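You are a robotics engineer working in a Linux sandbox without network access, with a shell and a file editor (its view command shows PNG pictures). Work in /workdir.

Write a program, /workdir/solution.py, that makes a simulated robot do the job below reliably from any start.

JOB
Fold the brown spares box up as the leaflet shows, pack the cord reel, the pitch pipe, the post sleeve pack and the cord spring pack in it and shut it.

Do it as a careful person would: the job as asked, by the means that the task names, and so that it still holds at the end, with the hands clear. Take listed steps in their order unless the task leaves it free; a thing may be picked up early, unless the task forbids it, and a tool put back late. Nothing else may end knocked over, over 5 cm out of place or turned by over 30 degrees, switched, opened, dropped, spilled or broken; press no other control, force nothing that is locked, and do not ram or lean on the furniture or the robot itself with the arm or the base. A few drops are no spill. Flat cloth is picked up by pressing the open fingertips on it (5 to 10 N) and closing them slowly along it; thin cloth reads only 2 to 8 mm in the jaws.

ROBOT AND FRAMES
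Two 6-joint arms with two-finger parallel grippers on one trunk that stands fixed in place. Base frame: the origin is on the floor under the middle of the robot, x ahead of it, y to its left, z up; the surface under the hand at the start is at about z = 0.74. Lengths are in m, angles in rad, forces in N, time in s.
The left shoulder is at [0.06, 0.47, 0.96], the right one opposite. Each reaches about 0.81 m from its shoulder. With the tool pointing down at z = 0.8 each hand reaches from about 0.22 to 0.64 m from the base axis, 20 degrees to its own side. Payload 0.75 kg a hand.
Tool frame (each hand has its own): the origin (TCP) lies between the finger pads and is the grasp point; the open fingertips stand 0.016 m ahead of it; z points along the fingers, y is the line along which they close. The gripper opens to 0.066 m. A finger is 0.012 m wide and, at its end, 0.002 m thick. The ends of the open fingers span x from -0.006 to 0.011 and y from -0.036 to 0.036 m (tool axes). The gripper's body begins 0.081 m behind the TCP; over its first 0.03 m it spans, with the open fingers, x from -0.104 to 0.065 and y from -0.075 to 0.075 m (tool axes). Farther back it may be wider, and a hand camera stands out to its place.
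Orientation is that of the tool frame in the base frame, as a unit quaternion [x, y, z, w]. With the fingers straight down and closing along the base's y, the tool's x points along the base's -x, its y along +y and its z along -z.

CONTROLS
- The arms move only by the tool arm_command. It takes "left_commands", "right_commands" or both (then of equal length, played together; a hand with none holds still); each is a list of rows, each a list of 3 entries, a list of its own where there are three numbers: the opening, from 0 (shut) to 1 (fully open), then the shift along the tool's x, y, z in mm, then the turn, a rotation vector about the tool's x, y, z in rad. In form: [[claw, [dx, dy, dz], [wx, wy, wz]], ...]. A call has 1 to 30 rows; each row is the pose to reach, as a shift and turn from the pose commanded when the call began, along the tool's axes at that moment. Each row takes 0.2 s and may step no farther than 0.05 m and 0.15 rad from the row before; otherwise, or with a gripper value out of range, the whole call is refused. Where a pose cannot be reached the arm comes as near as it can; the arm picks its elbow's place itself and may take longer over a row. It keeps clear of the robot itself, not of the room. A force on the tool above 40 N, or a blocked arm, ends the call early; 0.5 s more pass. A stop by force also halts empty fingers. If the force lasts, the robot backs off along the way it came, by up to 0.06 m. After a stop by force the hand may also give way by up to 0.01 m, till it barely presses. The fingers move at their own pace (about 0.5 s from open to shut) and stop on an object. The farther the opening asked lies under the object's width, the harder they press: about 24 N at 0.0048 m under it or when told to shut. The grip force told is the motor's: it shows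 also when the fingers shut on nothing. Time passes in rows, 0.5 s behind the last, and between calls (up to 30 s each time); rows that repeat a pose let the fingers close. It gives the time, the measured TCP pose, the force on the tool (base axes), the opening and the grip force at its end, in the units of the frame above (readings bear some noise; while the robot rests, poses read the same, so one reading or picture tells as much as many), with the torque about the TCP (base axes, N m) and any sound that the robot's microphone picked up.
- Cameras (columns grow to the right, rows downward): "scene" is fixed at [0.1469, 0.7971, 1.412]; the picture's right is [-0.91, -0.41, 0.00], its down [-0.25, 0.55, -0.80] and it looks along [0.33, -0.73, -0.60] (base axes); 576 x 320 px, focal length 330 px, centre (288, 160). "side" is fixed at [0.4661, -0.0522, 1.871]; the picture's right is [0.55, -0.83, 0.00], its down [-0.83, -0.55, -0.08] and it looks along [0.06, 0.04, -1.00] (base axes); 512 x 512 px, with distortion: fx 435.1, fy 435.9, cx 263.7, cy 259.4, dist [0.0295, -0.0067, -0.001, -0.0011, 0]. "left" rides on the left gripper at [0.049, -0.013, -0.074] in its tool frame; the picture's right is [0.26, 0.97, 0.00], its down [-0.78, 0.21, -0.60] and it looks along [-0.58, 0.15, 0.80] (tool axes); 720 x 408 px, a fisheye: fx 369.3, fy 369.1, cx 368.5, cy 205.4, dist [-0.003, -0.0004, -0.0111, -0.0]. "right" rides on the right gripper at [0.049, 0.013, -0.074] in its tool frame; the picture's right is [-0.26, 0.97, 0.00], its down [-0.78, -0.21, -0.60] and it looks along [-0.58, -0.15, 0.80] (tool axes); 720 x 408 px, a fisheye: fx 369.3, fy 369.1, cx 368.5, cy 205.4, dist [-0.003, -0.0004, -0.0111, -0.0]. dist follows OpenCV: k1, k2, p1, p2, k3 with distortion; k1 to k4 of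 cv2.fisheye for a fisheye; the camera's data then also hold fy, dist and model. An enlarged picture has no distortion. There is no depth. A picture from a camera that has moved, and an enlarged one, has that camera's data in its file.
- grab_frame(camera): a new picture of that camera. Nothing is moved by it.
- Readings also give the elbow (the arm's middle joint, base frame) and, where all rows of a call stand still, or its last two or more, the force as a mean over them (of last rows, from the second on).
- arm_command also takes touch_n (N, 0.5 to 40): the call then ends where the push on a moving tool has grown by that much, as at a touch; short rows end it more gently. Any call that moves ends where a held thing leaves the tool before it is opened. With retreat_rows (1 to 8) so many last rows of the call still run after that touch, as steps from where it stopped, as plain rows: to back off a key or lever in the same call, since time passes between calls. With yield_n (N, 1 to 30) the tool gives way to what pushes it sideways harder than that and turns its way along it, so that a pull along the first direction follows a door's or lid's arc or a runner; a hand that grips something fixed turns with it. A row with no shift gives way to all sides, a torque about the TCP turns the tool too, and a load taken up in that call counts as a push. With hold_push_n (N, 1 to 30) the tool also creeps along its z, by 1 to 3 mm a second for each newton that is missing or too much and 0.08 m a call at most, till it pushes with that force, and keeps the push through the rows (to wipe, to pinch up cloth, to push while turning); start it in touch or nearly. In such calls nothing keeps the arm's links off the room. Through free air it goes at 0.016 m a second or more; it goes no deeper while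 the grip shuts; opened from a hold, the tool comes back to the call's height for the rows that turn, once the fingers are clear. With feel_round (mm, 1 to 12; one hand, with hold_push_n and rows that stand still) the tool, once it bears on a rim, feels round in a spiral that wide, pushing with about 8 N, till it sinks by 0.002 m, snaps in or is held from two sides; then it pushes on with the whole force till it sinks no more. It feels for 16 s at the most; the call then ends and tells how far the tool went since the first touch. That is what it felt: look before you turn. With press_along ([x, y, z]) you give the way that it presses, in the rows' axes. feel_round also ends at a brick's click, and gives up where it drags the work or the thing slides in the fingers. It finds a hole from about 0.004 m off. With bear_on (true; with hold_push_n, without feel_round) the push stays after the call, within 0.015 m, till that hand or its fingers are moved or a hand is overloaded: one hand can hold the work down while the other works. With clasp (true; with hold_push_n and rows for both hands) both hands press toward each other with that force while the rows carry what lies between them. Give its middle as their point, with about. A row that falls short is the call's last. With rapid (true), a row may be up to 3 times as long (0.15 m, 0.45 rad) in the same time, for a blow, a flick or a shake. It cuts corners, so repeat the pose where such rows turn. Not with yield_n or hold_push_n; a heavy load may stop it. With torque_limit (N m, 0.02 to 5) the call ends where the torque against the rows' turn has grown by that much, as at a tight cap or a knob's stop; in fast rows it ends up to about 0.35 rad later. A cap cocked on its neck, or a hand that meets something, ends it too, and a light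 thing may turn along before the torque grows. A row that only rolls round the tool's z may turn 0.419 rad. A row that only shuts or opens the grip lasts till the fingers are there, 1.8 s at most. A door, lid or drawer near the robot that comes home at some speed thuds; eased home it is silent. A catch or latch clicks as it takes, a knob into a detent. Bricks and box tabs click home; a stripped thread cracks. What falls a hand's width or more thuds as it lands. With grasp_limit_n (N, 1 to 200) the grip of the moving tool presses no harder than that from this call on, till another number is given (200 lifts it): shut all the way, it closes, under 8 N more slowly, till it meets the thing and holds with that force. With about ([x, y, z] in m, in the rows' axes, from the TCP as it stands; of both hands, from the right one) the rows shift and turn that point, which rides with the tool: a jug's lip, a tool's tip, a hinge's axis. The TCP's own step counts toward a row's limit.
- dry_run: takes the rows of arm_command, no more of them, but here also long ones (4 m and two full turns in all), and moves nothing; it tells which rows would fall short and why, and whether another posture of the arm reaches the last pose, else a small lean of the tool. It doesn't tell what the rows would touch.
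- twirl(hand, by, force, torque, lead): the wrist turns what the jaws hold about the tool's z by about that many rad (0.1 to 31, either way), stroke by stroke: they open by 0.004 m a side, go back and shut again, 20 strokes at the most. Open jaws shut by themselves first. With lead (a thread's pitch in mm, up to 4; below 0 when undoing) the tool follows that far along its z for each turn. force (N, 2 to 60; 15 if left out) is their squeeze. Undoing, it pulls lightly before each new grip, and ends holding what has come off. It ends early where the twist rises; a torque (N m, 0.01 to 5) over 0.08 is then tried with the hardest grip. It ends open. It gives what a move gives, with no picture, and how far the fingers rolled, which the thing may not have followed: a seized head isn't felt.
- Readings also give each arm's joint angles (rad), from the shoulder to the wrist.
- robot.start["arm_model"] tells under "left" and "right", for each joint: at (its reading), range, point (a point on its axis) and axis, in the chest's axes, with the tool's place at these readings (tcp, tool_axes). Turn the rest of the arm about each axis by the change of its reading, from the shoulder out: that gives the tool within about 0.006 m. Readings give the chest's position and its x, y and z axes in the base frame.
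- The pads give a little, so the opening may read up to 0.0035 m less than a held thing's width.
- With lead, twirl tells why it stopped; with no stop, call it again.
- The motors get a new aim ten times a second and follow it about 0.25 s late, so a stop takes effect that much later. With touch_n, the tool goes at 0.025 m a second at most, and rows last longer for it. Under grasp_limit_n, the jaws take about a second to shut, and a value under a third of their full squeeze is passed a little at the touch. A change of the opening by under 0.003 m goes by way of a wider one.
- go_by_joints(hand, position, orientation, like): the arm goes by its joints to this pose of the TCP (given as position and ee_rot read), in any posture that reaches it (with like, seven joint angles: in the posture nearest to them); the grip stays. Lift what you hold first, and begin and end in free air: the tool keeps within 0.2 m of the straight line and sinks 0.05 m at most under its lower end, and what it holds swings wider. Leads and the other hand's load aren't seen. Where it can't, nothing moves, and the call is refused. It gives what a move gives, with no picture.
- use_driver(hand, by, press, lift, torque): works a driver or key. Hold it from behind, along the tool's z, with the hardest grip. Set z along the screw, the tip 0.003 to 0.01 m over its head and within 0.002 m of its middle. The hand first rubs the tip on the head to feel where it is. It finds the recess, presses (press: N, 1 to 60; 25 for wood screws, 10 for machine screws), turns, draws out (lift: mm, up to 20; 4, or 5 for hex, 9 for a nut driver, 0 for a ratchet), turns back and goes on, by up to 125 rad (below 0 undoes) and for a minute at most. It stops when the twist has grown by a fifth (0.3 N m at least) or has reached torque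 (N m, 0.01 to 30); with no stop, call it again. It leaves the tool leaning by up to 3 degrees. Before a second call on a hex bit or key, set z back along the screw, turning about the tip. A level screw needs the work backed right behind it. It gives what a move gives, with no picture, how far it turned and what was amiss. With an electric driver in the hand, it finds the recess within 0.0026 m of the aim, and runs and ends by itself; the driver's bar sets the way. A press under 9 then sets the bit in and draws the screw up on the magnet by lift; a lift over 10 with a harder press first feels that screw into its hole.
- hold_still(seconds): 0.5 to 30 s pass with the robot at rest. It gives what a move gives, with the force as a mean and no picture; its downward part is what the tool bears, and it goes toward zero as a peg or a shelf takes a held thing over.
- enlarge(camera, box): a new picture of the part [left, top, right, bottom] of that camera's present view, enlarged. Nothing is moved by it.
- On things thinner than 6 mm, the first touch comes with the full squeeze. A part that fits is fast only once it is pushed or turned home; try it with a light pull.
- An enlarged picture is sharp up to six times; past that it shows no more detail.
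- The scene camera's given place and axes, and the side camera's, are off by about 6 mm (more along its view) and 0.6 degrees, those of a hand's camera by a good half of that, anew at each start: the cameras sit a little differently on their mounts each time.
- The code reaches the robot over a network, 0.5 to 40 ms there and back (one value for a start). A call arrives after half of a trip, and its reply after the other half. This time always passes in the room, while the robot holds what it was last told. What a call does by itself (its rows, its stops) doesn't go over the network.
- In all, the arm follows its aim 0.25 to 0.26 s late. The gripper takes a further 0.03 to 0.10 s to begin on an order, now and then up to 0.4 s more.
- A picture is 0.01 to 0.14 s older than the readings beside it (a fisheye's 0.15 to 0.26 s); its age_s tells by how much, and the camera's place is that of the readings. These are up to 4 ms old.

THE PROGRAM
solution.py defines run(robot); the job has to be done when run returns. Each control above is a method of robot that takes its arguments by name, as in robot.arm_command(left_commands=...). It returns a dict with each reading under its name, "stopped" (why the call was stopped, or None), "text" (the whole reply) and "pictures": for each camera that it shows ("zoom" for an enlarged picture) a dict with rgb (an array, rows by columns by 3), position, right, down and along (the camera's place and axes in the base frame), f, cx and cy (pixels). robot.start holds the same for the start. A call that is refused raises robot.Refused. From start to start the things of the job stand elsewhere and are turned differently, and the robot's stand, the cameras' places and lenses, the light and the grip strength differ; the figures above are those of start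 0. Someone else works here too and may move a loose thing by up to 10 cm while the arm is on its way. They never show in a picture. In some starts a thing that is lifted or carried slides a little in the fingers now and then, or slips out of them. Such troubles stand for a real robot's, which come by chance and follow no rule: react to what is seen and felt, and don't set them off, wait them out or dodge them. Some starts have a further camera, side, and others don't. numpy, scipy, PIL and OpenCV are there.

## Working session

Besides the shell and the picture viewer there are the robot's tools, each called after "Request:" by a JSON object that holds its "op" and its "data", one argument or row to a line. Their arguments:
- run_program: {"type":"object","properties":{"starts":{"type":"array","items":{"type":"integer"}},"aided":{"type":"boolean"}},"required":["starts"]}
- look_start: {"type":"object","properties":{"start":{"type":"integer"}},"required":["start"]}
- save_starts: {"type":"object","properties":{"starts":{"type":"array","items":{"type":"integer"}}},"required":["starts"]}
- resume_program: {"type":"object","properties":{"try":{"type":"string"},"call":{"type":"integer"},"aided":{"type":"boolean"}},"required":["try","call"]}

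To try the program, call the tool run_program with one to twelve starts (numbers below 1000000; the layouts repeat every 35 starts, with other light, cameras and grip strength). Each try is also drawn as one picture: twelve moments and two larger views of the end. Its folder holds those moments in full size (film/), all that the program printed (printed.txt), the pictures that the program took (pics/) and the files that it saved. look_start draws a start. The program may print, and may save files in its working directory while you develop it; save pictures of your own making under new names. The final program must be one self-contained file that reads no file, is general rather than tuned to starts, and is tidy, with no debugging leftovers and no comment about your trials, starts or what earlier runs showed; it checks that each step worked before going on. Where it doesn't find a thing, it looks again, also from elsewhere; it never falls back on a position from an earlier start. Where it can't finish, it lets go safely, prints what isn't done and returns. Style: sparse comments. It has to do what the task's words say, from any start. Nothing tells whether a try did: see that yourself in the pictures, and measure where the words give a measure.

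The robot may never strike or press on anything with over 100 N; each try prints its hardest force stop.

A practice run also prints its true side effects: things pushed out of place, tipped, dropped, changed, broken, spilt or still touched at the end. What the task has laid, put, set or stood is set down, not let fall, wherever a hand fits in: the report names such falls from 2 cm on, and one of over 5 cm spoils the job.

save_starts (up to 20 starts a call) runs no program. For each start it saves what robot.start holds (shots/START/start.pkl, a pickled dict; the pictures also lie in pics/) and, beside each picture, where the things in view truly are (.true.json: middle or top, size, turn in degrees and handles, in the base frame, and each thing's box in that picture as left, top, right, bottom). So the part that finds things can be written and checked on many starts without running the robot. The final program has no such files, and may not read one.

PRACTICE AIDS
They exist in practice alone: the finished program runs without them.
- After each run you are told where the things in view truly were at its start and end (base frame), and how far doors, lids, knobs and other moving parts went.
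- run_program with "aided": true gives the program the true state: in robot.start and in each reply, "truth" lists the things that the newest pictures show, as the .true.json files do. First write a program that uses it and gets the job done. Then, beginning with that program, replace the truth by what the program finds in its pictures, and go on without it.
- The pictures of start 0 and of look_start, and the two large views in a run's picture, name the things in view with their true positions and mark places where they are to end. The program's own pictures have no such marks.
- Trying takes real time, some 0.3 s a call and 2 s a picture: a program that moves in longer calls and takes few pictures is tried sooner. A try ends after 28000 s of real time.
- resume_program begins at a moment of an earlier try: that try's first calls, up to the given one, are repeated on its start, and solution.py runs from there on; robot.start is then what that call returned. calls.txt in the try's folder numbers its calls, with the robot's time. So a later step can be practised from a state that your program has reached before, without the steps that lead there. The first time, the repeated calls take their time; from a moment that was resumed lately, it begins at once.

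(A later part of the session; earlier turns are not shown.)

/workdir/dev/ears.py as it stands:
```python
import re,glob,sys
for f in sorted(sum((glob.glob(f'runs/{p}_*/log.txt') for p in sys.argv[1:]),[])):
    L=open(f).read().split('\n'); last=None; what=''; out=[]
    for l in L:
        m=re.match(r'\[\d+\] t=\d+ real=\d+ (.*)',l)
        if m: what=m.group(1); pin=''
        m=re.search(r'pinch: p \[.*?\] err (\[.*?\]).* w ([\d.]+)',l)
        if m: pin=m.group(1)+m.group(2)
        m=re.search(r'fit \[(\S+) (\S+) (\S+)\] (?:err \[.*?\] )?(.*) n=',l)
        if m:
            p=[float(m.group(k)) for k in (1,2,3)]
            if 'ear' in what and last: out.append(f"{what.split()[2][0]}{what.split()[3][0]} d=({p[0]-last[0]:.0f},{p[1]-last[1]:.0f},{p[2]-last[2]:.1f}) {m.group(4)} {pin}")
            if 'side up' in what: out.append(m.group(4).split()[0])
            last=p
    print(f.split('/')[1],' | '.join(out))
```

Request:
{"op": "run_program", "data": {
  "starts": [115,9,2,14,13,8,11,1],
  "aided": true
}}

```text
start 115: the program ran to its end; ended at 388 s after 275 calls; force stops 0; side effects: none; picture: runs/100_start115/film.png
truly, at the start (base frame, m): brown spares box middle [0.397, 0.056, 0.741], turned 24.0 degrees; cord reel middle [0.543, 0.493, 0.751], turned -127.0 degrees; brown spares box inside top [0.396, 0.057, 0.743], turned 24.0 degrees; pitch pipe middle [0.27, 0.447, 0.749], turned -93.0 degrees; post sleeve pack middle [0.281, -0.283, 0.75], turned -109.0 degrees; cord spring pack middle [0.437, -0.394, 0.749], turned -122.0 degrees; brown spares box left front ear middle [0.331, -0.097, 0.741], turned to -0.0 degrees (shut 90.0, open 0.0); brown spares box left side middle [0.285, 0.006, 0.741], turned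 to 0.0 degrees (shut 90.0, open 0.0); brown spares box front wall middle [0.442, -0.047, 0.741], turned to -0.0 degrees (shut 90.0, open 0.0); brown spares box wall top middle [0.454, -0.074, 0.741], turned to -0.0 degrees (shut 90.0, open 0.0); brown spares box left back ear middle [0.24, 0.108, 0.741], turned to 0.0 degrees (shut 90.0, open 0.0); brown spares box inner wall middle [0.466, -0.1, 0.741], turned to -0.0 degrees (shut 90.0, open 0.0); brown spares box back wall middle [0.352, 0.158, 0.741], turned to -0.0 degrees (shut 90.0, open 0.0); brown spares box lid middle [0.308, 0.256, 0.741], turned to 0.0 degrees (shut 90.0, open 0.0); brown spares box right lid wing middle [0.409, 0.304, 0.741], turned to 0.0 degrees (shut 90.0, open 0.0); brown spares box right front ear middle [0.554, 0.002, 0.741], turned to -0.0 degrees (shut 90.0, open 0.0)
truly, at the end (base frame, m): brown spares box middle [0.426, -0.045, 0.742], turned -2.0 degrees; cord reel middle [0.543, 0.493, 0.751], turned -127.0 degrees; brown spares box inside top [0.426, -0.044, 0.743], turned -2.0 degrees; pitch pipe middle [0.27, 0.447, 0.749], turned -93.0 degrees; post sleeve pack middle [0.281, -0.283, 0.75], turned -109.0 degrees; cord spring pack middle [0.437, -0.447, 0.749], turned -130.0 degrees; brown spares box wall top middle [0.424, -0.129, 0.792], turned to 90.5 degrees (shut 90.0, open 0.0); brown spares box front wall middle [0.424, -0.132, 0.767], turned to 89.4 degrees (shut 90.0, open 0.0); brown spares box inner wall middle [0.424, -0.125, 0.767], turned to 88.7 degrees (shut 90.0, open 0.0); brown spares box left front ear middle [0.357, -0.127, 0.767], turned to 89.6 degrees (shut 90.0, open 0.0); brown spares box right front ear middle [0.491, -0.131, 0.767], turned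 to 89.6 degrees (shut 90.0, open 0.0); brown spares box right back ear middle [0.536, 0.061, 0.767], turned to -20.4 degrees (shut 90.0, open 0.0); brown spares box lid middle [0.433, 0.174, 0.741], turned to 0.1 degrees (shut 90.0, open 0.0); brown spares box left back ear middle [0.317, 0.065, 0.767], turned to -33.7 degrees (shut 90.0, open 0.0); brown spares box back wall middle [0.43, 0.067, 0.742], turned to -0.1 degrees (shut 90.0, open 0.0); brown spares box right lid wing middle [0.545, 0.174, 0.742], turned to 0.2 degrees (shut 90.0, open 0.0)
truly, parts that move: brown spares box left front ear turns from 90 (shut) to 0 (open) degrees: -0 at the start, -66 to 156.4 on the way, 89.6 at the end; brown spares box left side turns from 90 (shut) to 0 (open) degrees: 0 at the start, 0 to 157.1 on the way, 90.1 at the end; brown spares box front wall turns from 90 (shut) to 0 (open) degrees: -0 at the start, -0 to 90.5 on the way, 89.4 at the end; brown spares box wall top turns from 90 (shut) to 0 (open) degrees: -0 at the start, -0 to 97.6 on the way, 90.5 at the end; brown spares box left back ear turns from 90 (shut) to 0 (open) degrees: 0 at the start, -65.9 to 2 on the way, -33.7 at the end; brown spares box inner wall turns from 90 (shut) to 0 (open) degrees: -0 at the start, -0 to 110.1 on the way, 88.7 at the end; brown spares box back wall turns from 90 (shut) to 0 (open) degrees: -0 at the start, -0.1 to 1.1 on the way, -0.1 at the end; brown spares box lid turns from 90 (shut) to 0 (open) degrees: 0 at the start, -0.4 to 0.1 on the way, 0.1 at the end
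/workdir/src
halted

start 9: the program ran to its end; ended at 449 s after 345 calls; force stops 0; side effects: none; picture: runs/100_start9/film.png
truly, at the start (base frame, m): brown spares box middle [0.334, -0.019, 0.741], turned -166.0 degrees; cord reel middle [0.578, 0.358, 0.751], turned -1.0 degrees; brown spares box inside top [0.335, -0.02, 0.743], turned -166.0 degrees; pitch pipe middle [0.492, 0.273, 0.749], turned 19.0 degrees; post sleeve pack middle [0.317, -0.434, 0.75], turned 167.0 degrees; cord spring pack middle [0.521, -0.391, 0.749], turned -55.0 degrees; brown spares box left front ear middle [0.425, 0.12, 0.741], turned to -0.0 degrees (shut 90.0, open 0.0); brown spares box wall top middle [0.3, 0.118, 0.741], turned to -0.0 degrees (shut 90.0, open 0.0); brown spares box front wall middle [0.307, 0.09, 0.741], turned to -0.0 degrees (shut 90.0, open 0.0); brown spares box inner wall middle [0.293, 0.146, 0.741], turned to -0.0 degrees (shut 90.0, open 0.0); brown spares box left side middle [0.453, 0.011, 0.741], turned to 0.0 degrees (shut 90.0, open 0.0); brown spares box lid middle [0.388, -0.231, 0.741], turned to 0.0 degrees (shut 90.0, open 0.0); brown spares box back wall middle [0.362, -0.128, 0.741], turned to -0.0 degrees (shut 90.0, open 0.0); brown spares box right lid wing middle [0.281, -0.262, 0.741], turned to 0.0 degrees (shut 90.0, open 0.0); brown spares box right back ear middle [0.244, -0.157, 0.741], turned to 0.0 degrees (shut 90.0, open 0.0); brown spares box lid flap middle [0.413, -0.331, 0.741], turned to 0.0 degrees (shut 90.0, open 0.0)
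truly, at the end (base frame, m): brown spares box middle [0.424, 0.039, 0.742], turned -177.0 degrees; cord reel middle [0.578, 0.358, 0.751], turned -1.0 degrees; brown spares box inside top [0.424, 0.037, 0.743], turned -177.0 degrees; pitch pipe middle [0.377, 0.305, 0.749], turned 16.0 degrees; post sleeve pack middle [0.303, -0.467, 0.75], turned 161.0 degrees; cord spring pack middle [0.521, -0.391, 0.749], turned -55.0 degrees; brown spares box wall top middle [0.42, 0.122, 0.793], turned to 89.1 degrees (shut 90.0, open 0.0); brown spares box front wall middle [0.42, 0.125, 0.767], turned to 89.4 degrees (shut 90.0, open 0.0); brown spares box inner wall middle [0.42, 0.118, 0.768], turned to 90.1 degrees (shut 90.0, open 0.0); brown spares box right front ear middle [0.353, 0.119, 0.767], turned to 89.6 degrees (shut 90.0, open 0.0); brown spares box left front ear middle [0.487, 0.125, 0.767], turned to 89.6 degrees (shut 90.0, open 0.0); brown spares box right back ear middle [0.324, -0.077, 0.767], turned to -18.1 degrees (shut 90.0, open 0.0); brown spares box left back ear middle [0.542, -0.063, 0.767], turned to -33.0 degrees (shut 90.0, open 0.0); brown spares box back wall middle [0.43, -0.074, 0.742], turned to -0.0 degrees (shut 90.0, open 0.0); brown spares box lid middle [0.435, -0.18, 0.741], turned to 0.0 degrees (shut 90.0, open 0.0); brown spares box right side middle [0.328, 0.034, 0.767], turned to 89.2 degrees (shut 90.0, open 0.0)
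truly, parts that move: brown spares box left front ear turns from 90 (shut) to 0 (open) degrees: -0 at the start, -66.8 to 157.4 on the way, 89.6 at the end; brown spares box wall top turns from 90 (shut) to 0 (open) degrees: -0 at the start, -0 to 98 on the way, 89.1 at the end; brown spares box front wall turns from 90 (shut) to 0 (open) degrees: -0 at the start, -0 to 90.7 on the way, 89.4 at the end; brown spares box inner wall turns from 90 (shut) to 0 (open) degrees: -0 at the start, -0 to 111 on the way, 90.1 at the end; brown spares box left side turns from 90 (shut) to 0 (open) degrees: 0 at the start, 0 to 158.2 on the way, 90.1 at the end; brown spares box lid turns from 90 (shut) to 0 (open) degrees: 0 at the start, -0.2 to 0 on the way, 0 at the end; brown spares box back wall turns from 90 (shut) to 0 (open) degrees: -0 at the start, -0.3 to 0.3 on the way, -0 at the end; brown spares box right lid wing turns from 90 (shut) to 0 (open) degrees: 0 at the start, 0 to 0.2 on the way, 0.2 at the end
/workdir/src
halted

start 2: the program ran to its end; ended at 487 s after 357 calls; force stops 0; side effects: none; picture: runs/100_start2/film.png
truly, at the start (base frame, m): brown spares box middle [0.395, 0.125, 0.741], turned 154.0 degrees; cord reel middle [0.444, 0.397, 0.751], turned -47.0 degrees; brown spares box inside top [0.394, 0.123, 0.743], turned 154.0 degrees; pitch pipe middle [0.598, 0.412, 0.749], turned -116.0 degrees; post sleeve pack middle [0.476, -0.25, 0.75], turned -134.0 degrees; cord spring pack middle [0.608, -0.254, 0.749], turned -126.0 degrees; brown spares box inner wall middle [0.47, 0.277, 0.741], turned to -0.0 degrees (shut 90.0, open 0.0); brown spares box wall top middle [0.458, 0.251, 0.741], turned to -0.0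 degrees (shut 90.0, open 0.0); brown spares box front wall middle [0.445, 0.225, 0.741], turned to -0.0 degrees (shut 90.0, open 0.0); brown spares box right front ear middle [0.335, 0.279, 0.741], turned to -0.0 degrees (shut 90.0, open 0.0); brown spares box lid middle [0.298, -0.072, 0.741], turned to -0.0 degrees (shut 90.0, open 0.0); brown spares box left lid wing middle [0.397, -0.124, 0.741], turned to 0.0 degrees (shut 90.0, open 0.0); brown spares box back wall middle [0.345, 0.024, 0.741], turned to -0.0 degrees (shut 90.0, open 0.0); brown spares box left back ear middle [0.455, -0.03, 0.741], turned to 0.0 degrees (shut 90.0, open 0.0); brown spares box lid flap middle [0.253, -0.164, 0.741], turned to 0.0 degrees (shut 90.0, open 0.0); brown spares box left front ear middle [0.554, 0.172, 0.741], turned to -0.0 degrees (shut 90.0, open 0.0)
truly, at the end (base frame, m): brown spares box middle [0.422, 0.05, 0.741], turned -178.0 degrees; cord reel middle [0.443, 0.448, 0.751], turned -38.0 degrees; brown spares box inside top [0.423, 0.049, 0.743], turned -178.0 degrees; pitch pipe middle [0.598, 0.412, 0.749], turned -116.0 degrees; post sleeve pack middle [0.556, -0.341, 0.75], turned -147.0 degrees; cord spring pack middle [0.589, -0.435, 0.749], turned -144.0 degrees; brown spares box wall top middle [0.42, 0.134, 0.793], turned to 88.8 degrees (shut 90.0, open 0.0); brown spares box front wall middle [0.42, 0.137, 0.767], turned to 89.4 degrees (shut 90.0, open 0.0); brown spares box inner wall middle [0.42, 0.13, 0.768], turned to 90.4 degrees (shut 90.0, open 0.0); brown spares box left front ear middle [0.487, 0.136, 0.767], turned to 89.6 degrees (shut 90.0, open 0.0); brown spares box right front ear middle [0.353, 0.132, 0.767], turned to 89.6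 degrees (shut 90.0, open 0.0); brown spares box left back ear middle [0.529, -0.058, 0.767], turned to -13.6 degrees (shut 90.0, open 0.0); brown spares box right back ear middle [0.314, -0.061, 0.767], turned to -31.8 degrees (shut 90.0, open 0.0); brown spares box lid middle [0.429, -0.169, 0.742], turned to -0.0 degrees (shut 90.0, open 0.0); brown spares box back wall middle [0.426, -0.062, 0.742], turned to 0.0 degrees (shut 90.0, open 0.0); brown spares box right lid wing middle [0.317, -0.176, 0.742], turned to 0.2 degrees (shut 90.0, open 0.0)
truly, parts that move: brown spares box inner wall turns from 90 (shut) to 0 (open) degrees: -0 at the start, -0 to 112.1 on the way, 90.4 at the end; brown spares box wall top turns from 90 (shut) to 0 (open) degrees: -0 at the start, -0 to 97.3 on the way, 88.8 at the end; brown spares box front wall turns from 90 (shut) to 0 (open) degrees: -0 at the start, -0 to 90.5 on the way, 89.4 at the end; brown spares box right front ear turns from 90 (shut) to 0 (open) degrees: -0 at the start, -62.9 to 156.1 on the way, 89.6 at the end; brown spares box lid turns from 90 (shut) to 0 (open) degrees: -0 at the start, -0.1 to -0 on the way, -0 at the end; brown spares box left lid wing turns from 90 (shut) to 0 (open) degrees: 0 at the start, 0 to 0.2 on the way, 0.2 at the end; brown spares box back wall turns from 90 (shut) to 0 (open) degrees: -0 at the start, -0.3 to 0.2 on the way, 0 at the end; brown spares box left back ear turns from 90 (shut) to 0 (open) degrees: 0 at the start, -32.4 to 3 on the way, -13.6 at the end
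/workdir/src
halted

start 14: the program ran to its end; ended at 471 s after 347 calls; force stops 1, the hardest at 47 N; side effects: none; picture: runs/100_start14/film.png
truly, at the start (base frame, m): brown spares box middle [0.504, -0.015, 0.741], turned -177.0 degrees; cord reel middle [0.434, 0.31, 0.751], turned 174.0 degrees; brown spares box inside top [0.504, -0.016, 0.743], turned -177.0 degrees; pitch pipe middle [0.533, 0.308, 0.749], turned -8.0 degrees; post sleeve pack middle [0.345, -0.37, 0.75], turned -53.0 degrees; cord spring pack middle [0.599, -0.424, 0.749], turned 93.0 degrees; brown spares box right front ear middle [0.376, 0.091, 0.741], turned to -0.0 degrees (shut 90.0, open 0.0); brown spares box right side middle [0.382, -0.021, 0.741], turned to 0.0 degrees (shut 90.0, open 0.0); brown spares box front wall middle [0.498, 0.097, 0.741], turned to -0.0 degrees (shut 90.0, open 0.0); brown spares box wall top middle [0.497, 0.126, 0.741], turned to -0.0 degrees (shut 90.0, open 0.0); brown spares box inner wall middle [0.495, 0.155, 0.741], turned to -0.0 degrees (shut 90.0, open 0.0); brown spares box right back ear middle [0.387, -0.132, 0.741], turned to 0.0 degrees (shut 90.0, open 0.0); brown spares box right lid wing middle [0.403, -0.243, 0.741], turned to 0.0 degrees (shut 90.0, open 0.0); brown spares box back wall middle [0.509, -0.127, 0.741], turned to -0.0 degrees (shut 90.0, open 0.0); brown spares box lid middle [0.515, -0.234, 0.741], turned to 0.0 degrees (shut 90.0, open 0.0); brown spares box left front ear middle [0.62, 0.104, 0.741], turned to -0.0 degrees (shut 90.0, open 0.0)
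truly, at the end (base frame, m): brown spares box middle [0.436, 0.029, 0.741], turned -178.0 degrees; cord reel middle [0.373, 0.312, 0.751], turned 171.0 degrees; brown spares box inside top [0.436, 0.027, 0.743], turned -178.0 degrees; pitch pipe middle [0.533, 0.308, 0.749], turned -8.0 degrees; post sleeve pack middle [0.344, -0.475, 0.75], turned -73.0 degrees; cord spring pack middle [0.599, -0.424, 0.749], turned 93.0 degrees; brown spares box wall top middle [0.433, 0.113, 0.793], turned to 88.5 degrees (shut 90.0, open 0.0); brown spares box front wall middle [0.433, 0.116, 0.767], turned to 89.4 degrees (shut 90.0, open 0.0); brown spares box inner wall middle [0.433, 0.109, 0.768], turned to 90.7 degrees (shut 90.0, open 0.0); brown spares box right front ear middle [0.366, 0.11, 0.767], turned to 89.6 degrees (shut 90.0, open 0.0); brown spares box left front ear middle [0.5, 0.115, 0.767], turned to 89.6 degrees (shut 90.0, open 0.0); brown spares box left back ear middle [0.551, -0.075, 0.767], turned to -29.5 degrees (shut 90.0, open 0.0); brown spares box right back ear middle [0.329, -0.083, 0.767], turned to -31.6 degrees (shut 90.0, open 0.0); brown spares box lid middle [0.445, -0.19, 0.742], turned to -0.0 degrees (shut 90.0, open 0.0); brown spares box back wall middle [0.441, -0.083, 0.742], turned to 0.0 degrees (shut 90.0, open 0.0); brown spares box left lid wing middle [0.557, -0.189, 0.742], turned to 0.2 degrees (shut 90.0, open 0.0)
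truly, parts that move: brown spares box right front ear turns from 90 (shut) to 0 (open) degrees: -0 at the start, -62.3 to 157.5 on the way, 89.6 at the end; brown spares box right side turns from 90 (shut) to 0 (open) degrees: 0 at the start, -0.1 to 156 on the way, 90.4 at the end; brown spares box front wall turns from 90 (shut) to 0 (open) degrees: -0 at the start, -0 to 90.6 on the way, 89.4 at the end; brown spares box wall top turns from 90 (shut) to 0 (open) degrees: -0 at the start, -0 to 98.1 on the way, 88.5 at the end; brown spares box inner wall turns from 90 (shut) to 0 (open) degrees: -0 at the start, -0 to 108.9 on the way, 90.7 at the end; brown spares box right back ear turns from 90 (shut) to 0 (open) degrees: 0 at the start, -62.2 to 1.7 on the way, -31.6 at the end; brown spares box right lid wing turns from 90 (shut) to 0 (open) degrees: 0 at the start, 0 to 0.2 on the way, 0.2 at the end; brown spares box back wall turns from 90 (shut) to 0 (open) degrees: -0 at the start, -0.2 to 2.2 on the way, 0 at the end
/workdir/dev/var_inward
halted

start 13: the program ran to its end; ended at 520 s after 401 calls; force stops 1, the hardest at 40 N; side effects: none; picture: runs/100_start13/film.png
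truly, at the start (base frame, m): brown spares box middle [0.458, 0.0, 0.741], turned -160.0 degrees; cord reel middle [0.4, 0.342, 0.751], turned 105.0 degrees; brown spares box inside top [0.459, -0.001, 0.743], turned -160.0 degrees; pitch pipe middle [0.492, 0.271, 0.749], turned 19.0 degrees; post sleeve pack middle [0.613, -0.393, 0.75], turned 42.0 degrees; cord spring pack middle [0.373, -0.374, 0.749], turned 108.0 degrees; brown spares box right front ear middle [0.305, 0.065, 0.741], turned to -0.0 degrees (shut 90.0, open 0.0); brown spares box inner wall middle [0.401, 0.16, 0.741], turned to -0.0 degrees (shut 90.0, open 0.0); brown spares box wall top middle [0.411, 0.133, 0.741], turned to -0.0 degrees (shut 90.0, open 0.0); brown spares box front wall middle [0.42, 0.106, 0.741], turned to -0.0 degrees (shut 90.0, open 0.0); brown spares box right side middle [0.343, -0.041, 0.741], turned to 0.0 degrees (shut 90.0, open 0.0); brown spares box left front ear middle [0.535, 0.147, 0.741], turned to -0.0 degrees (shut 90.0, open 0.0); brown spares box right back ear middle [0.381, -0.146, 0.741], turned to 0.0 degrees (shut 90.0, open 0.0); brown spares box right lid wing middle [0.428, -0.247, 0.741], turned to 0.0 degrees (shut 90.0, open 0.0); brown spares box left side middle [0.573, 0.041, 0.741], turned to 0.0 degrees (shut 90.0, open 0.0); brown spares box back wall middle [0.496, -0.105, 0.741], turned to -0.0 degrees (shut 90.0, open 0.0)
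truly, at the end (base frame, m): brown spares box middle [0.411, 0.022, 0.742], turned -179.0 degrees; cord reel middle [0.372, 0.345, 0.751], turned 104.0 degrees; brown spares box inside top [0.411, 0.02, 0.743], turned -179.0 degrees; pitch pipe middle [0.543, 0.28, 0.749], turned 23.0 degrees; post sleeve pack middle [0.576, -0.397, 0.75], turned 42.0 degrees; cord spring pack middle [0.44, -0.413, 0.749], turned 99.0 degrees; brown spares box wall top middle [0.409, 0.105, 0.793], turned to 89.8 degrees (shut 90.0, open 0.0); brown spares box front wall middle [0.409, 0.108, 0.767], turned to 89.4 degrees (shut 90.0, open 0.0); brown spares box inner wall middle [0.41, 0.101, 0.767], turned to 89.3 degrees (shut 90.0, open 0.0); brown spares box right front ear middle [0.342, 0.103, 0.767], turned to 89.6 degrees (shut 90.0, open 0.0); brown spares box left front ear middle [0.476, 0.106, 0.767], turned to 89.6 degrees (shut 90.0, open 0.0); brown spares box right back ear middle [0.301, -0.087, 0.767], turned to -36.0 degrees (shut 90.0, open 0.0); brown spares box left back ear middle [0.525, -0.083, 0.767], turned to -31.3 degrees (shut 90.0, open 0.0); brown spares box lid middle [0.416, -0.198, 0.741], turned to 0.0 degrees (shut 90.0, open 0.0); brown spares box back wall middle [0.414, -0.091, 0.742], turned to -0.1 degrees (shut 90.0, open 0.0); brown spares box right lid wing middle [0.305, -0.204, 0.742], turned to 0.2 degrees (shut 90.0, open 0.0)
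truly, parts that move: brown spares box right front ear turns from 90 (shut) to 0 (open) degrees: -0 at the start, -69 to 156 on the way, 89.6 at the end; brown spares box inner wall turns from 90 (shut) to 0 (open) degrees: -0 at the start, -0 to 109.1 on the way, 89.3 at the end; brown spares box wall top turns from 90 (shut) to 0 (open) degrees: -0 at the start, -0 to 98 on the way, 89.8 at the end; brown spares box front wall turns from 90 (shut) to 0 (open) degrees: -0 at the start, -0 to 90.5 on the way, 89.4 at the end; brown spares box right side turns from 90 (shut) to 0 (open) degrees: 0 at the start, -0.6 to 158 on the way, 90.1 at the end; brown spares box left front ear turns from 90 (shut) to 0 (open) degrees: -0 at the start, -65.1 to 156.2 on the way, 89.6 at the end; brown spares box right back ear turns from 90 (shut) to 0 (open) degrees: 0 at the start, -69 to 2.1 on the way, -36 at the end; brown spares box right lid wing turns from 90 (shut) to 0 (open) degrees: 0 at the start, 0 to 0.2 on the way, 0.2 at the end
/workdir/dev/var_inward
halted

start 8: the program ran to its end; ended at 600 s after 448 calls; force stops 0; side effects: none; picture: runs/100_start8/film.png
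truly, at the start (base frame, m): brown spares box middle [0.453, -0.007, 0.741], turned 174.0 degrees; cord reel middle [0.359, 0.411, 0.751], turned 68.0 degrees; brown spares box inside top [0.453, -0.009, 0.743], turned 174.0 degrees; pitch pipe middle [0.501, 0.342, 0.749], turned 25.0 degrees; post sleeve pack middle [0.472, -0.49, 0.75], turned 20.0 degrees; cord spring pack middle [0.621, -0.398, 0.749], turned 20.0 degrees; brown spares box right front ear middle [0.344, 0.118, 0.741], turned to -0.0 degrees (shut 90.0, open 0.0); brown spares box front wall middle [0.465, 0.105, 0.741], turned to -0.0 degrees (shut 90.0, open 0.0); brown spares box wall top middle [0.468, 0.133, 0.741], turned to -0.0 degrees (shut 90.0, open 0.0); brown spares box inner wall middle [0.471, 0.162, 0.741], turned to -0.0 degrees (shut 90.0, open 0.0); brown spares box right side middle [0.331, 0.006, 0.741], turned to 0.0 degrees (shut 90.0, open 0.0); brown spares box left front ear middle [0.586, 0.092, 0.741], turned to -0.0 degrees (shut 90.0, open 0.0); brown spares box left side middle [0.574, -0.02, 0.741], turned to 0.0 degrees (shut 90.0, open 0.0); brown spares box right back ear middle [0.319, -0.105, 0.741], turned to 0.0 degrees (shut 90.0, open 0.0); brown spares box right lid wing middle [0.317, -0.216, 0.741], turned to 0.0 degrees (shut 90.0, open 0.0); brown spares box back wall middle [0.441, -0.119, 0.741], turned to -0.0 degrees (shut 90.0, open 0.0)
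truly, at the end (base frame, m): brown spares box middle [0.424, -0.011, 0.741], turned -179.0 degrees; cord reel middle [0.359, 0.411, 0.751], turned 68.0 degrees; brown spares box inside top [0.424, -0.012, 0.743], turned -179.0 degrees; pitch pipe middle [0.539, 0.358, 0.749], turned 28.0 degrees; post sleeve pack middle [0.472, -0.49, 0.75], turned 20.0 degrees; cord spring pack middle [0.621, -0.398, 0.749], turned 20.0 degrees; brown spares box inner wall middle [0.423, 0.099, 0.811], turned to 0.5 degrees (shut 90.0, open 0.0); brown spares box wall top middle [0.423, 0.108, 0.784], turned to 57.2 degrees (shut 90.0, open 0.0); brown spares box front wall middle [0.423, 0.093, 0.761], turned to 49.7 degrees (shut 90.0, open 0.0); brown spares box right front ear middle [0.356, 0.072, 0.767], turned to 89.5 degrees (shut 90.0, open 0.0); brown spares box right back ear middle [0.313, -0.118, 0.767], turned to -35.0 degrees (shut 90.0, open 0.0); brown spares box left front ear middle [0.49, 0.074, 0.767], turned to 89.2 degrees (shut 90.0, open 0.0); brown spares box left back ear middle [0.537, -0.117, 0.767], turned to -32.7 degrees (shut 90.0, open 0.0); brown spares box back wall middle [0.426, -0.123, 0.741], turned to 0.0 degrees (shut 90.0, open 0.0); brown spares box lid middle [0.427, -0.23, 0.741], turned to -0.0 degrees (shut 90.0, open 0.0); brown spares box right lid wing middle [0.315, -0.234, 0.742], turned to 0.2 degrees (shut 90.0, open 0.0)
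truly, parts that move: brown spares box right front ear turns from 90 (shut) to 0 (open) degrees: -0 at the start, -68.3 to 156.3 on the way, 89.5 at the end; brown spares box front wall turns from 90 (shut) to 0 (open) degrees: -0 at the start, -0 to 90.5 on the way, 49.7 at the end; brown spares box wall top turns from 90 (shut) to 0 (open) degrees: -0 at the start, -0 to 98.4 on the way, 57.2 at the end; brown spares box inner wall turns from 90 (shut) to 0 (open) degrees: -0 at the start, -1 to 13.3 on the way, 0.5 at the end; brown spares box right side turns from 90 (shut) to 0 (open) degrees: 0 at the start, -0.1 to 157.8 on the way, 90.1 at the end; brown spares box left front ear turns from 90 (shut) to 0 (open) degrees: -0 at the start, -66.4 to 156.1 on the way, 89.2 at the end; brown spares box left side turns from 90 (shut) to 0 (open) degrees: 0 at the start, -0.1 to 158 on the way, 90.2 at the end; brown spares box right back ear turns from 90 (shut) to 0 (open) degrees: 0 at the start, -68.2 to 1.5 on the way, -35 at the end
/workdir/dev/var_roll1
not done: rolling the front wall over (the front panel has sprung between the fingers)

start 11: the program ran to its end; ended at 671 s after 515 calls; force stops 0; side effects: none; picture: runs/100_start11/film.png
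truly, at the start (base frame, m): brown spares box middle [0.403, -0.052, 0.741], turned 156.0 degrees; cord reel middle [0.454, 0.407, 0.751], turned -102.0 degrees; brown spares box inside top [0.402, -0.054, 0.743], turned 156.0 degrees; pitch pipe middle [0.413, 0.313, 0.749], turned 172.0 degrees; post sleeve pack middle [0.573, -0.319, 0.75], turned -82.0 degrees; cord spring pack middle [0.581, -0.412, 0.749], turned 10.0 degrees; brown spares box back wall middle [0.356, -0.154, 0.741], turned to -0.0 degrees (shut 90.0, open 0.0); brown spares box left back ear middle [0.467, -0.204, 0.741], turned to 0.0 degrees (shut 90.0, open 0.0); brown spares box lid middle [0.312, -0.252, 0.741], turned to 0.0 degrees (shut 90.0, open 0.0); brown spares box left lid wing middle [0.412, -0.301, 0.741], turned to 0.0 degrees (shut 90.0, open 0.0); brown spares box left side middle [0.514, -0.103, 0.741], turned to 0.0 degrees (shut 90.0, open 0.0); brown spares box right back ear middle [0.245, -0.104, 0.741], turned to 0.0 degrees (shut 90.0, open 0.0); brown spares box right front ear middle [0.338, 0.101, 0.741], turned to -0.0 degrees (shut 90.0, open 0.0); brown spares box right lid wing middle [0.209, -0.209, 0.741], turned to 0.0 degrees (shut 90.0, open 0.0); brown spares box right side middle [0.291, -0.002, 0.741], turned to 0.0 degrees (shut 90.0, open 0.0); brown spares box lid flap middle [0.27, -0.345, 0.741], turned to 0.0 degrees (shut 90.0, open 0.0)
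truly, at the end (base frame, m): brown spares box middle [0.408, -0.004, 0.741], turned -178.0 degrees; cord reel middle [0.453, 0.46, 0.751], turned -95.0 degrees; brown spares box inside top [0.408, -0.006, 0.743], turned -178.0 degrees; pitch pipe middle [0.364, 0.4, 0.749], turned 176.0 degrees; post sleeve pack middle [0.573, -0.32, 0.75], turned -80.0 degrees; cord spring pack middle [0.581, -0.412, 0.749], turned 10.0 degrees; brown spares box inner wall middle [0.404, 0.112, 0.811], turned to 0.3 degrees (shut 90.0, open 0.0); brown spares box wall top middle [0.404, 0.116, 0.783], turned to 50.2 degrees (shut 90.0, open 0.0); brown spares box front wall middle [0.404, 0.1, 0.761], turned to 47.9 degrees (shut 90.0, open 0.0); brown spares box left front ear middle [0.474, 0.082, 0.769], turned to 89.6 degrees (shut 90.0, open 0.0); brown spares box right front ear middle [0.337, 0.076, 0.768], turned to 91.3 degrees (shut 90.0, open 0.0); brown spares box left back ear middle [0.518, -0.111, 0.767], turned to -15.5 degrees (shut 90.0, open 0.0); brown spares box right back ear middle [0.301, -0.117, 0.766], turned to -28.3 degrees (shut 90.0, open 0.0); brown spares box back wall middle [0.413, -0.116, 0.741], turned to -0.0 degrees (shut 90.0, open 0.0); brown spares box lid middle [0.417, -0.223, 0.741], turned to 0.0 degrees (shut 90.0, open 0.0); brown spares box right lid wing middle [0.305, -0.231, 0.742], turned to 0.3 degrees (shut 90.0, open 0.0)
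truly, parts that move: brown spares box back wall turns from 90 (shut) to 0 (open) degrees: -0 at the start, -0.2 to 0.2 on the way, -0 at the end; brown spares box left back ear turns from 90 (shut) to 0 (open) degrees: 0 at the start, -37.7 to 0.2 on the way, -15.5 at the end; brown spares box lid turns from 90 (shut) to 0 (open) degrees: 0 at the start, -0.1 to 0.1 on the way, 0 at the end; brown spares box left lid wing turns from 90 (shut) to 0 (open) degrees: 0 at the start, 0 to 0.2 on the way, 0.2 at the end; brown spares box left side turns from 90 (shut) to 0 (open) degrees: 0 at the start, -0.1 to 149.3 on the way, 86.8 at the end; brown spares box right back ear turns from 90 (shut) to 0 (open) degrees: 0 at the start, -58.5 to 1.3 on the way, -28.3 at the end; brown spares box right front ear turns from 90 (shut) to 0 (open) degrees: -0 at the start, -58.6 to 157.1 on the way, 91.3 at the end; brown spares box right lid wing turns from 90 (shut) to 0 (open) degrees: 0 at the start, 0 to 0.3 on the way, 0.3 at the end
/workdir/dev/var_roll1
not done: rolling the front wall over (the front panel has sprung between the fingers)

start 1: the program ran to its end; ended at 643 s after 480 calls; force stops 0; side effects: none; picture: runs/100_start1/film.png
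truly, at the start (base frame, m): brown spares box middle [0.4, 0.019, 0.741], turned 162.0 degrees; cord reel middle [0.619, 0.273, 0.751], turned 154.0 degrees; brown spares box inside top [0.4, 0.018, 0.743], turned 162.0 degrees; pitch pipe middle [0.297, 0.279, 0.749], turned -164.0 degrees; post sleeve pack middle [0.536, -0.27, 0.75], turned -69.0 degrees; cord spring pack middle [0.559, -0.367, 0.749], turned 108.0 degrees; brown spares box right front ear middle [0.318, 0.163, 0.741], turned to -0.0 degrees (shut 90.0, open 0.0); brown spares box wall top middle [0.443, 0.154, 0.741], turned to -0.0 degrees (shut 90.0, open 0.0); brown spares box inner wall middle [0.451, 0.181, 0.741], turned to -0.0 degrees (shut 90.0, open 0.0); brown spares box front wall middle [0.434, 0.126, 0.741], turned to -0.0 degrees (shut 90.0, open 0.0); brown spares box right side middle [0.284, 0.056, 0.741], turned to 0.0 degrees (shut 90.0, open 0.0); brown spares box right back ear middle [0.25, -0.051, 0.741], turned to 0.0 degrees (shut 90.0, open 0.0); brown spares box left front ear middle [0.55, 0.09, 0.741], turned to -0.0 degrees (shut 90.0, open 0.0); brown spares box right lid wing middle [0.227, -0.159, 0.741], turned to 0.0 degrees (shut 90.0, open 0.0); brown spares box back wall middle [0.366, -0.088, 0.741], turned to -0.0 degrees (shut 90.0, open 0.0); brown spares box lid middle [0.334, -0.19, 0.741], turned to 0.0 degrees (shut 90.0, open 0.0)
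truly, at the end (base frame, m): brown spares box middle [0.433, 0.021, 0.742], turned -176.0 degrees; cord reel middle [0.559, 0.299, 0.751], turned 156.0 degrees; brown spares box inside top [0.433, 0.019, 0.743], turned -176.0 degrees; pitch pipe middle [0.297, 0.279, 0.749], turned -164.0 degrees; post sleeve pack middle [0.458, -0.388, 0.75], turned -80.0 degrees; cord spring pack middle [0.559, -0.367, 0.749], turned 108.0 degrees; brown spares box inner wall middle [0.426, 0.125, 0.808], turned to 17.3 degrees (shut 90.0, open 0.0); brown spares box wall top middle [0.425, 0.14, 0.784], turned to 56.0 degrees (shut 90.0, open 0.0); brown spares box front wall middle [0.426, 0.124, 0.761], turned to 49.4 degrees (shut 90.0, open 0.0); brown spares box left front ear middle [0.495, 0.109, 0.768], turned to 88.1 degrees (shut 90.0, open 0.0); brown spares box right front ear middle [0.36, 0.101, 0.767], turned to 88.4 degrees (shut 90.0, open 0.0); brown spares box right back ear middle [0.327, -0.093, 0.767], turned to -34.0 degrees (shut 90.0, open 0.0); brown spares box left back ear middle [0.547, -0.082, 0.767], turned to -21.8 degrees (shut 90.0, open 0.0); brown spares box back wall middle [0.44, -0.091, 0.742], turned to -0.2 degrees (shut 90.0, open 0.0); brown spares box lid middle [0.447, -0.198, 0.741], turned to 0.2 degrees (shut 90.0, open 0.0); brown spares box right lid wing middle [0.335, -0.208, 0.742], turned to 0.2 degrees (shut 90.0, open 0.0)
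truly, parts that move: brown spares box right front ear turns from 90 (shut) to 0 (open) degrees: -0 at the start, -68.1 to 156.4 on the way, 88.4 at the end; brown spares box wall top turns from 90 (shut) to 0 (open) degrees: -0 at the start, -0 to 97.3 on the way, 56 at the end; brown spares box inner wall turns from 90 (shut) to 0 (open) degrees: -0 at the start, -0 to 38.7 on the way, 17.3 at the end; brown spares box front wall turns from 90 (shut) to 0 (open) degrees: -0 at the start, -0 to 90.5 on the way, 49.4 at the end; brown spares box right side turns from 90 (shut) to 0 (open) degrees: 0 at the start, -0.1 to 157.8 on the way, 90.3 at the end; brown spares box right back ear turns from 90 (shut) to 0 (open) degrees: 0 at the start, -68 to 1.3 on the way, -34 at the end; brown spares box left front ear turns from 90 (shut) to 0 (open) degrees: -0 at the start, -47.8 to 156.5 on the way, 88.1 at the end; brown spares box right lid wing turns from 90 (shut) to 0 (open) degrees: 0 at the start, 0 to 0.3 on the way, 0.2 at the end
/workdir/dev/var_roll3
not done: rolling the front wall over (the front panel has sprung between the fingers)
```

```bash
cd /workdir; python3 dev/ears.py 100; for s in 14 13; do echo == $s; grep -n -B6 -A6 "FAILED\|>>.*force\|stopped" runs/100_start$s/log.txt | cut -c1-190 | head -70; done
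```

```text
100_start1 ns d=(1,0,0.3) NS=11  | FS=86(88) | ns d=(2,1,0.0) NS=92 NFE=-36(-35) NBE=-36(-35)  | NS=92 | ff d=(1,1,0.0) FFE=92(91) [1.0 -0.3 0.1]21.3 | nf d=(1,0,0.1) NFE=92(91) [1.4 -1.3 -2.8]21.0 | ff d=(0,1,0.0) FRONT=48(40) WT=71(56) IW=0(17) FFE=90(89)  | nf d=(0,1,-0.1) FRONT=48(40) WT=71(56) IW=0(17) NFE=94(89)  | ff d=(0,-0,0.0) WT=71(56) IW=0(17) FFE=88(87)  | nf d=(1,1,0.0) WT=71(56) IW=0(17) NFE=94(91)  | ff d=(0,1,-0.1) FRONT=48(40) WT=71(55) IW=0(17) FFE=90(88) NFE=94(88)  | nf d=(0,1,0.0) FRONT=48(40) WT=71(55) IW=0(17) NFE=92(88) 
100_start11 ns d=(0,-0,-0.3) NS=11  | FS=86 | ns d=(0,1,0.1) NS=90 NFE=-30(-28) NBE=-30(-28)  | NS=90 | ff d=(1,2,0.0) FFE=92(92) [1.0 0.0 0.9]21.0 | nf d=(1,-0,0.0) NFE=88(92) [1.0 0.6 -0.2]21.0 | ff d=(1,1,-0.1) FFE=92(92)  | nf d=(-0,1,0.1) NFE=90(91)  | ff d=(0,-0,0.0) FFE=88(87)  | nf d=(0,0,0.1) NFE=90(91)  | ff d=(1,0,-0.1) FFE=88(90)  | nf d=(-0,0,0.0) NFE=90(91) 
100_start115 ns d=(1,0,-0.4) NS=10  | FS=86(87) | ns d=(2,-0,0.1) NS=90 NFE=-34(-34) NBE=-34(-34)  | NS=90 | ff d=(-1,0,-0.1) FFE=92(91) [0.2 0.2 0.4]21.2 | nf d=(0,0,0.0) NFE=92(91) [1.4 2.0 1.1]21.2
100_start13 ns d=(0,-0,0.2) NS=9  | FS=88(89) | ns d=(0,0,0.1) NS=114(92) NFE=-12(-36) NBE=-28(-36)  | NS=114(92) | ff d=(0,-0,-0.1) FFE=92(91) NS=114(92) NFE=-12(-36) NBE=-28(-36) [0.1 -0.6 0.4]20.9 | nf d=(0,-0,-0.1) NFE=98(91) NBE=-28(-36) [1.7 0.1 -0.0]20.9
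100_start14 ns d=(1,1,0.7) NS=8  | FS=88 | ns d=(1,1,0.0) NS=92 NFE=10(-31) NBE=-28(-31)  | NS=92 | ff d=(0,0,0.1) FFE=92(91) NFE=10(-31) [1.0 -1.0 -0.5]21.0 | nf d=(14,-10,0.3) NFE=-40(-31)  | nf d=(-0,-0,0.0) NFE=90(92) [0.2 0.9 1.1]21.3
100_start2 ns d=(-1,2,0.5) NS=-0  | ns d=(0,-0,-0.1) NS=11  | FS=84(86) | ns d=(0,0,0.0) NS=92 NFE=-32(-32) NBE=-32(-32)  | NS=92 | ff d=(1,1,0.1) FFE=92(91) [0.6 -1.5 -1.0]21.3 | nf d=(0,-0,-0.1) NFE=94(91) [0.1 0.5 -1.4]21.3
100_start8 ns d=(0,-0,-0.1) NS=12  | FS=90 | ns d=(1,1,-0.1) NS=92(92) NFE=-36(-35) NBE=-36(-35)  | NS=92(92) | ff d=(-0,0,0.0) FFE=90(91) [1.5 -1.1 1.2]21.0 | nf d=(0,-1,-0.1) NFE=88(90) [1.6 0.6 0.3]20.6 | ff d=(0,-0,-0.1) FFE=90(91)  | nf d=(-0,0,0.0) NFE=90(90)  | ff d=(1,1,-0.1) FFE=88(89)  | nf d=(0,-0,-0.1) NFE=92(90)  | ff d=(0,-1,-0.1) FFE=90(89)  | nf d=(-0,0,0.1) NFE=92(90) 
100_start9 ns d=(2,0,0.5) NS=11  | FS=88(90) | ns d=(0,1,0.1) NS=88 NFE=-20(-18) NBE=-18(-18)  | NS=88 | ff d=(-1,-1,0.0) FFE=92(92) [-0.5 1.5 -1.1]20.5 | nf d=(0,-0,-0.2) NFE=90(91) [0.1 0.8 0.3]21.1
== 14
107-    [246] near: misfit 0.003 shift [-0.2 -0.2 -0.4] 76
108-    [248] 105: p [22.0 -77.0 11.0] err [0.7 -1.0 -1.2] F [-8.0 -7.0 2.0] w 65.8 N 0 
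109-    [249] back: p [80.0 -144.0 15.0] err [-1.4 1.5 -1.0] F [-8.0 -4.0 2.0] w 54.7 N 0 
110-    [251] pinch: p [89.0 -48.0 15.0] err [1.0 -1.0 -0.5] F [-6.0 -6.0 2.0] w 21.0 N 0 
111-  [257] t=341 fit [422.7 39.9 183.2] err [1.7 2.9 0.3] FFE=92(91) NFE=10(-31) n=536/574 mis=0.003
112-[257] t=341 real=566 folding the near front ear in
113:   >> 260 stopped in row 3 (left hand): the force on the tool passed its limit at 47 N (the readings are from after the stop); the commanded pose is now the measured one
114:  [260] FAILED: stopped in row 3 (left hand): the force on the tool passed its limit at 47 N (the readings are from after the stop); the commanded pose is now the measured one
115-  [273] t=366 fit [436.4 29.4 183.5] err [1.4 2.4 0.6] NFE=-40(-31) n=520/565 mis=0.004
116:Once more, folding the near front ear in: stopped in row 3 (left hand): the force on the tool passed its limit at 47 N (the readings are from after the stop); the commanded pose is now t
117-[273] t=366 real=591 folding the near front ear in
118-    [281] near: misfit 0.006 shift [1.6 -2.5 0.0] 99
119-    [283] 105: p [-22.0 -77.0 13.0] err [-0.9 -0.5 0.1] F [-5.0 -7.0 2.0] w 65.9 N 0 
120-    [284] back: p [-80.0 -144.0 16.0] err [1.3 1.6 0.4] F [5.0 4.0 -4.0] w 55.0 N 0 
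121-    [286] pinch: p [-88.0 -46.0 17.0] err [0.2 0.9 1.1] F [-3.0 -5.0 2.0] w 21.3 N 1 
122-  [292] t=396 fit [436.3 29.0 183.5] err [1.3 3.0 1.0] NFE=90(92) n=574/615 mis=0.002
123-[292] t=396 real=629 rolling the front wall over
124-    [296] near: misfit 0.065 shift [-6.1 -14.5 1.0] 22
125:  [296] FAILED: the box has moved
126-  [308] t=417 fit [435.8 29.7 183.5] err [0.8 3.7 1.0] FRONT=1(1) n=576/613 mis=0.002
127-Once more, rolling the front wall over: the box has moved.
128-[308] t=417 real=653 rolling the front wall over
129-    [314] near: misfit 0.004 shift [2.4 3.6 0.3] 57
130-    [317] under: p [55.0 -187.0 9.0] err [-0.4 -0.5 0.2] F [-6.0 -4.0 3.0] w 0.0 N 16 
131-    [319] 72: p [57.0 -65.0 56.0] err [2.2 2.5 6.9] F [-6.0 -4.0 6.0] w 61.3 N 1 
132-    [320] 96: p [57.0 -64.0 36.0] err [2.0 0.4 -0.2] F [-6.0 -5.0 4.0] w 57.8 N 1 
133-    [321] 120: p [56.0 -64.0 26.0] err [0.5 1.4 1.7] F [-4.0 -3.0 6.0] w 49.3 N 2 
134:   >> 322 stopped in row 3 (left hand): the held thing left the tool; the commanded pose is now the measured one
135-    [323] 140: p [54.0 -68.0 18.0] err [-1.1 0.9 1.5] F [-8.0 -7.0 4.0] w 42.4 N 1 
136:   >> 324 stopped in row 2 (left hand): the held thing left the tool; the commanded pose is now the measured one
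137-    [325] 155: p [54.0 -73.0 11.0] err [-1.4 0.3 -0.3] F [-10.0 -9.0 4.0] w 29.4 N 1 
138-    [327] squeezed: p [52.0 -83.0 14.0] err [-2.7 -0.3 2.1] F [11.0 13.0 -5.0] w 9.9 N 20 
139-    [328] rocked: p [55.0 -84.0 13.0] err [-0.3 -1.3 1.4] F [1.0 1.0 12.0] w 9.3 N 18 
140-    [329] open: p [54.0 -84.0 9.0] err [-0.6 -1.4 -3.3] F [5.0 5.0 -0.0] w 24.3 N 0 
141-  [335] t=458 fit [437.4 32.8 183.0] err [1.4 3.8 0.5] FRONT=89(90) WT=90(78) IW=90(102) n=643/749 mis=0.003
142-[335] t=458 real=713 pressing the tabs home
== 13
98-[203] t=245 real=416 lifting the far side
99-    [211] near: misfit 0.001 shift [0.8 -1.0 0.0] 105
100-    [212] down: p [129.0 109.0 4.0] err [-1.1 0.1 -2.4] F [-13.0 5.0 4.0] w 45.8 N 0 
101-    [213] edge: p [119.0 113.0 4.0] err [-2.4 3.6 -2.2] F [18.0 -4.0 -4.0] w 47.1 N 2 
102-    [214] level: p [119.0 112.0 2.0] err [-3.1 2.7 -1.5] F [13.0 -4.0 0.0] w 46.1 N 0 
103-    [215] shut: p [122.0 108.0 2.0] err [-0.9 -1.5 -1.1] F [-15.0 7.0 8.0] w 44.3 N 22 
104:   >> 217 stopped in row 6 (right hand): the held thing left the tool; the commanded pose is now the measured one
105-    [218] rolled: p [119.0 109.0 14.0] err [0.9 -0.1 -2.0] F [5.0 -3.0 -1.0] w 38.7 N 0 
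106-  [226] t=272 fit [406.0 24.7 183.0] err [2.0 4.7 0.5] FS=-0 n=462/467 mis=0.001
107-Once more, lifting the far side: it fell short.
108-[226] t=272 real=457 lifting the far side
109-    [234] near: misfit 0.001 shift [0.3 0.1 -0.0] 108
110-    [235] down: p [133.0 109.0 3.0] err [2.6 0.5 -2.9] F [-18.0 10.0 11.0] w 44.7 N 0 
--
114-    [240] rolled: p [115.0 112.0 14.0] err [-3.0 3.2 -2.1] F [9.0 -5.0 -7.0] w 44.6 N 20 
115-  [248] t=299 fit [405.2 25.4 181.9] err [2.2 5.4 0.2] FS=11 n=456/461 mis=0.001
116-[248] t=299 real=500 moving the box into reach
117-    [256] near: misfit 0.000 shift [-0.2 0.0 0.1] 137
118-    [257] pressed: p [-2.0 -21.0 3.0] err [-2.3 -1.3 -0.6] F [-2.0 -3.0 15.0] w 0.0 N 18 
119-    [257] pressed: p [-4.0 245.0 2.0] err [-4.3 5.0 -1.8] F [-5.0 5.0 24.0] w 0.0 N 18 
120:   >> 258 stopped in row 1 (right hand): the force on the tool passed its limit at 40 N (the readings are from after the stop); the commanded pose is now the measured one
121:  [258] FAILED: stopped in row 1 (right hand): the force on the tool passed its limit at 40 N (the readings are from after the stop); the commanded pose is now the measured one
122-  [270] t=322 fit [408.2 26.5 182.0] err [2.2 5.5 0.3]  n=470/475 mis=0.001
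123-[270] t=322 real=531 lifting the near side
124-    [278] near: misfit 0.001 shift [-0.3 1.2 -0.2] 81
125-    [279] down: p [-130.0 112.0 1.0] err [-0.1 3.2 -3.4] F [1.0 -2.0 4.0] w 46.2 N 1 
126-    [280] edge: p [-118.0 111.0 2.0] err [3.9 2.0 -1.8] F [-9.0 6.0 2.0] w 46.7 N 1 
127-    [281] level: p [-118.0 111.0 0.0] err [4.2 1.7 -0.4] F [-5.0 7.0 6.0] w 46.1 N 0 
--
154-    [370] near: misfit 0.001 shift [1.6 -0.7 -0.1] 75
155-    [373] under: p [55.0 -188.0 7.0] err [-0.3 -1.6 -1.2] F [-5.0 -4.0 4.0] w 0.0 N 16 
156-    [375] 72: p [56.0 -64.0 55.0] err [1.1 2.6 5.9] F [-7.0 -5.0 9.0] w 60.5 N 2 
157-    [376] 96: p [56.0 -66.0 36.0] err [0.9 -1.9 -0.1] F [-6.0 -3.0 5.0] w 57.0 N 1 
158-    [377] 120: p [56.0 -65.0 26.0] err [1.3 0.0 1.6] F [-6.0 -5.0 6.0] w 49.0 N 1 
159-    [378] 140: p [54.0 -67.0 15.0] err [-1.1 2.1 -1.2] F [3.0 4.0 5.0] w 38.7 N 1 
160:   >> 379 stopped in row 2 (left hand): the held thing left the tool; the commanded pose is now the measured one
161-    [380] 155: p [54.0 -71.0 10.0] err [-1.1 2.1 -1.5] F [4.0 5.0 4.0] w 29.2 N 1 
162-    [382] squeezed: p [53.0 -81.0 12.0] err [-2.1 2.1 -0.0] F [10.0 11.0 -3.0] w 9.9 N 21 
163-   >> 383 heard: click, click
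164-    [383] rocked: p [54.0 -83.0 11.0] err [-0.8 0.0 -1.1] F [-8.0 -8.0 12.0] w 9.3 N 20 
165-    [384] open: p [54.0 -85.0 7.0] err [-1.0 -1.9 -6.0] F [-6.0 -7.0 -0.0] w 24.3 N 0 
166-  [390] t=509 fit [413.1 26.8 181.6] err [2.1 5.8 0.4] FRONT=88(90) WT=90(80) IW=90(99) NBE=-28(-36) n=662/765 mis=0.002
```

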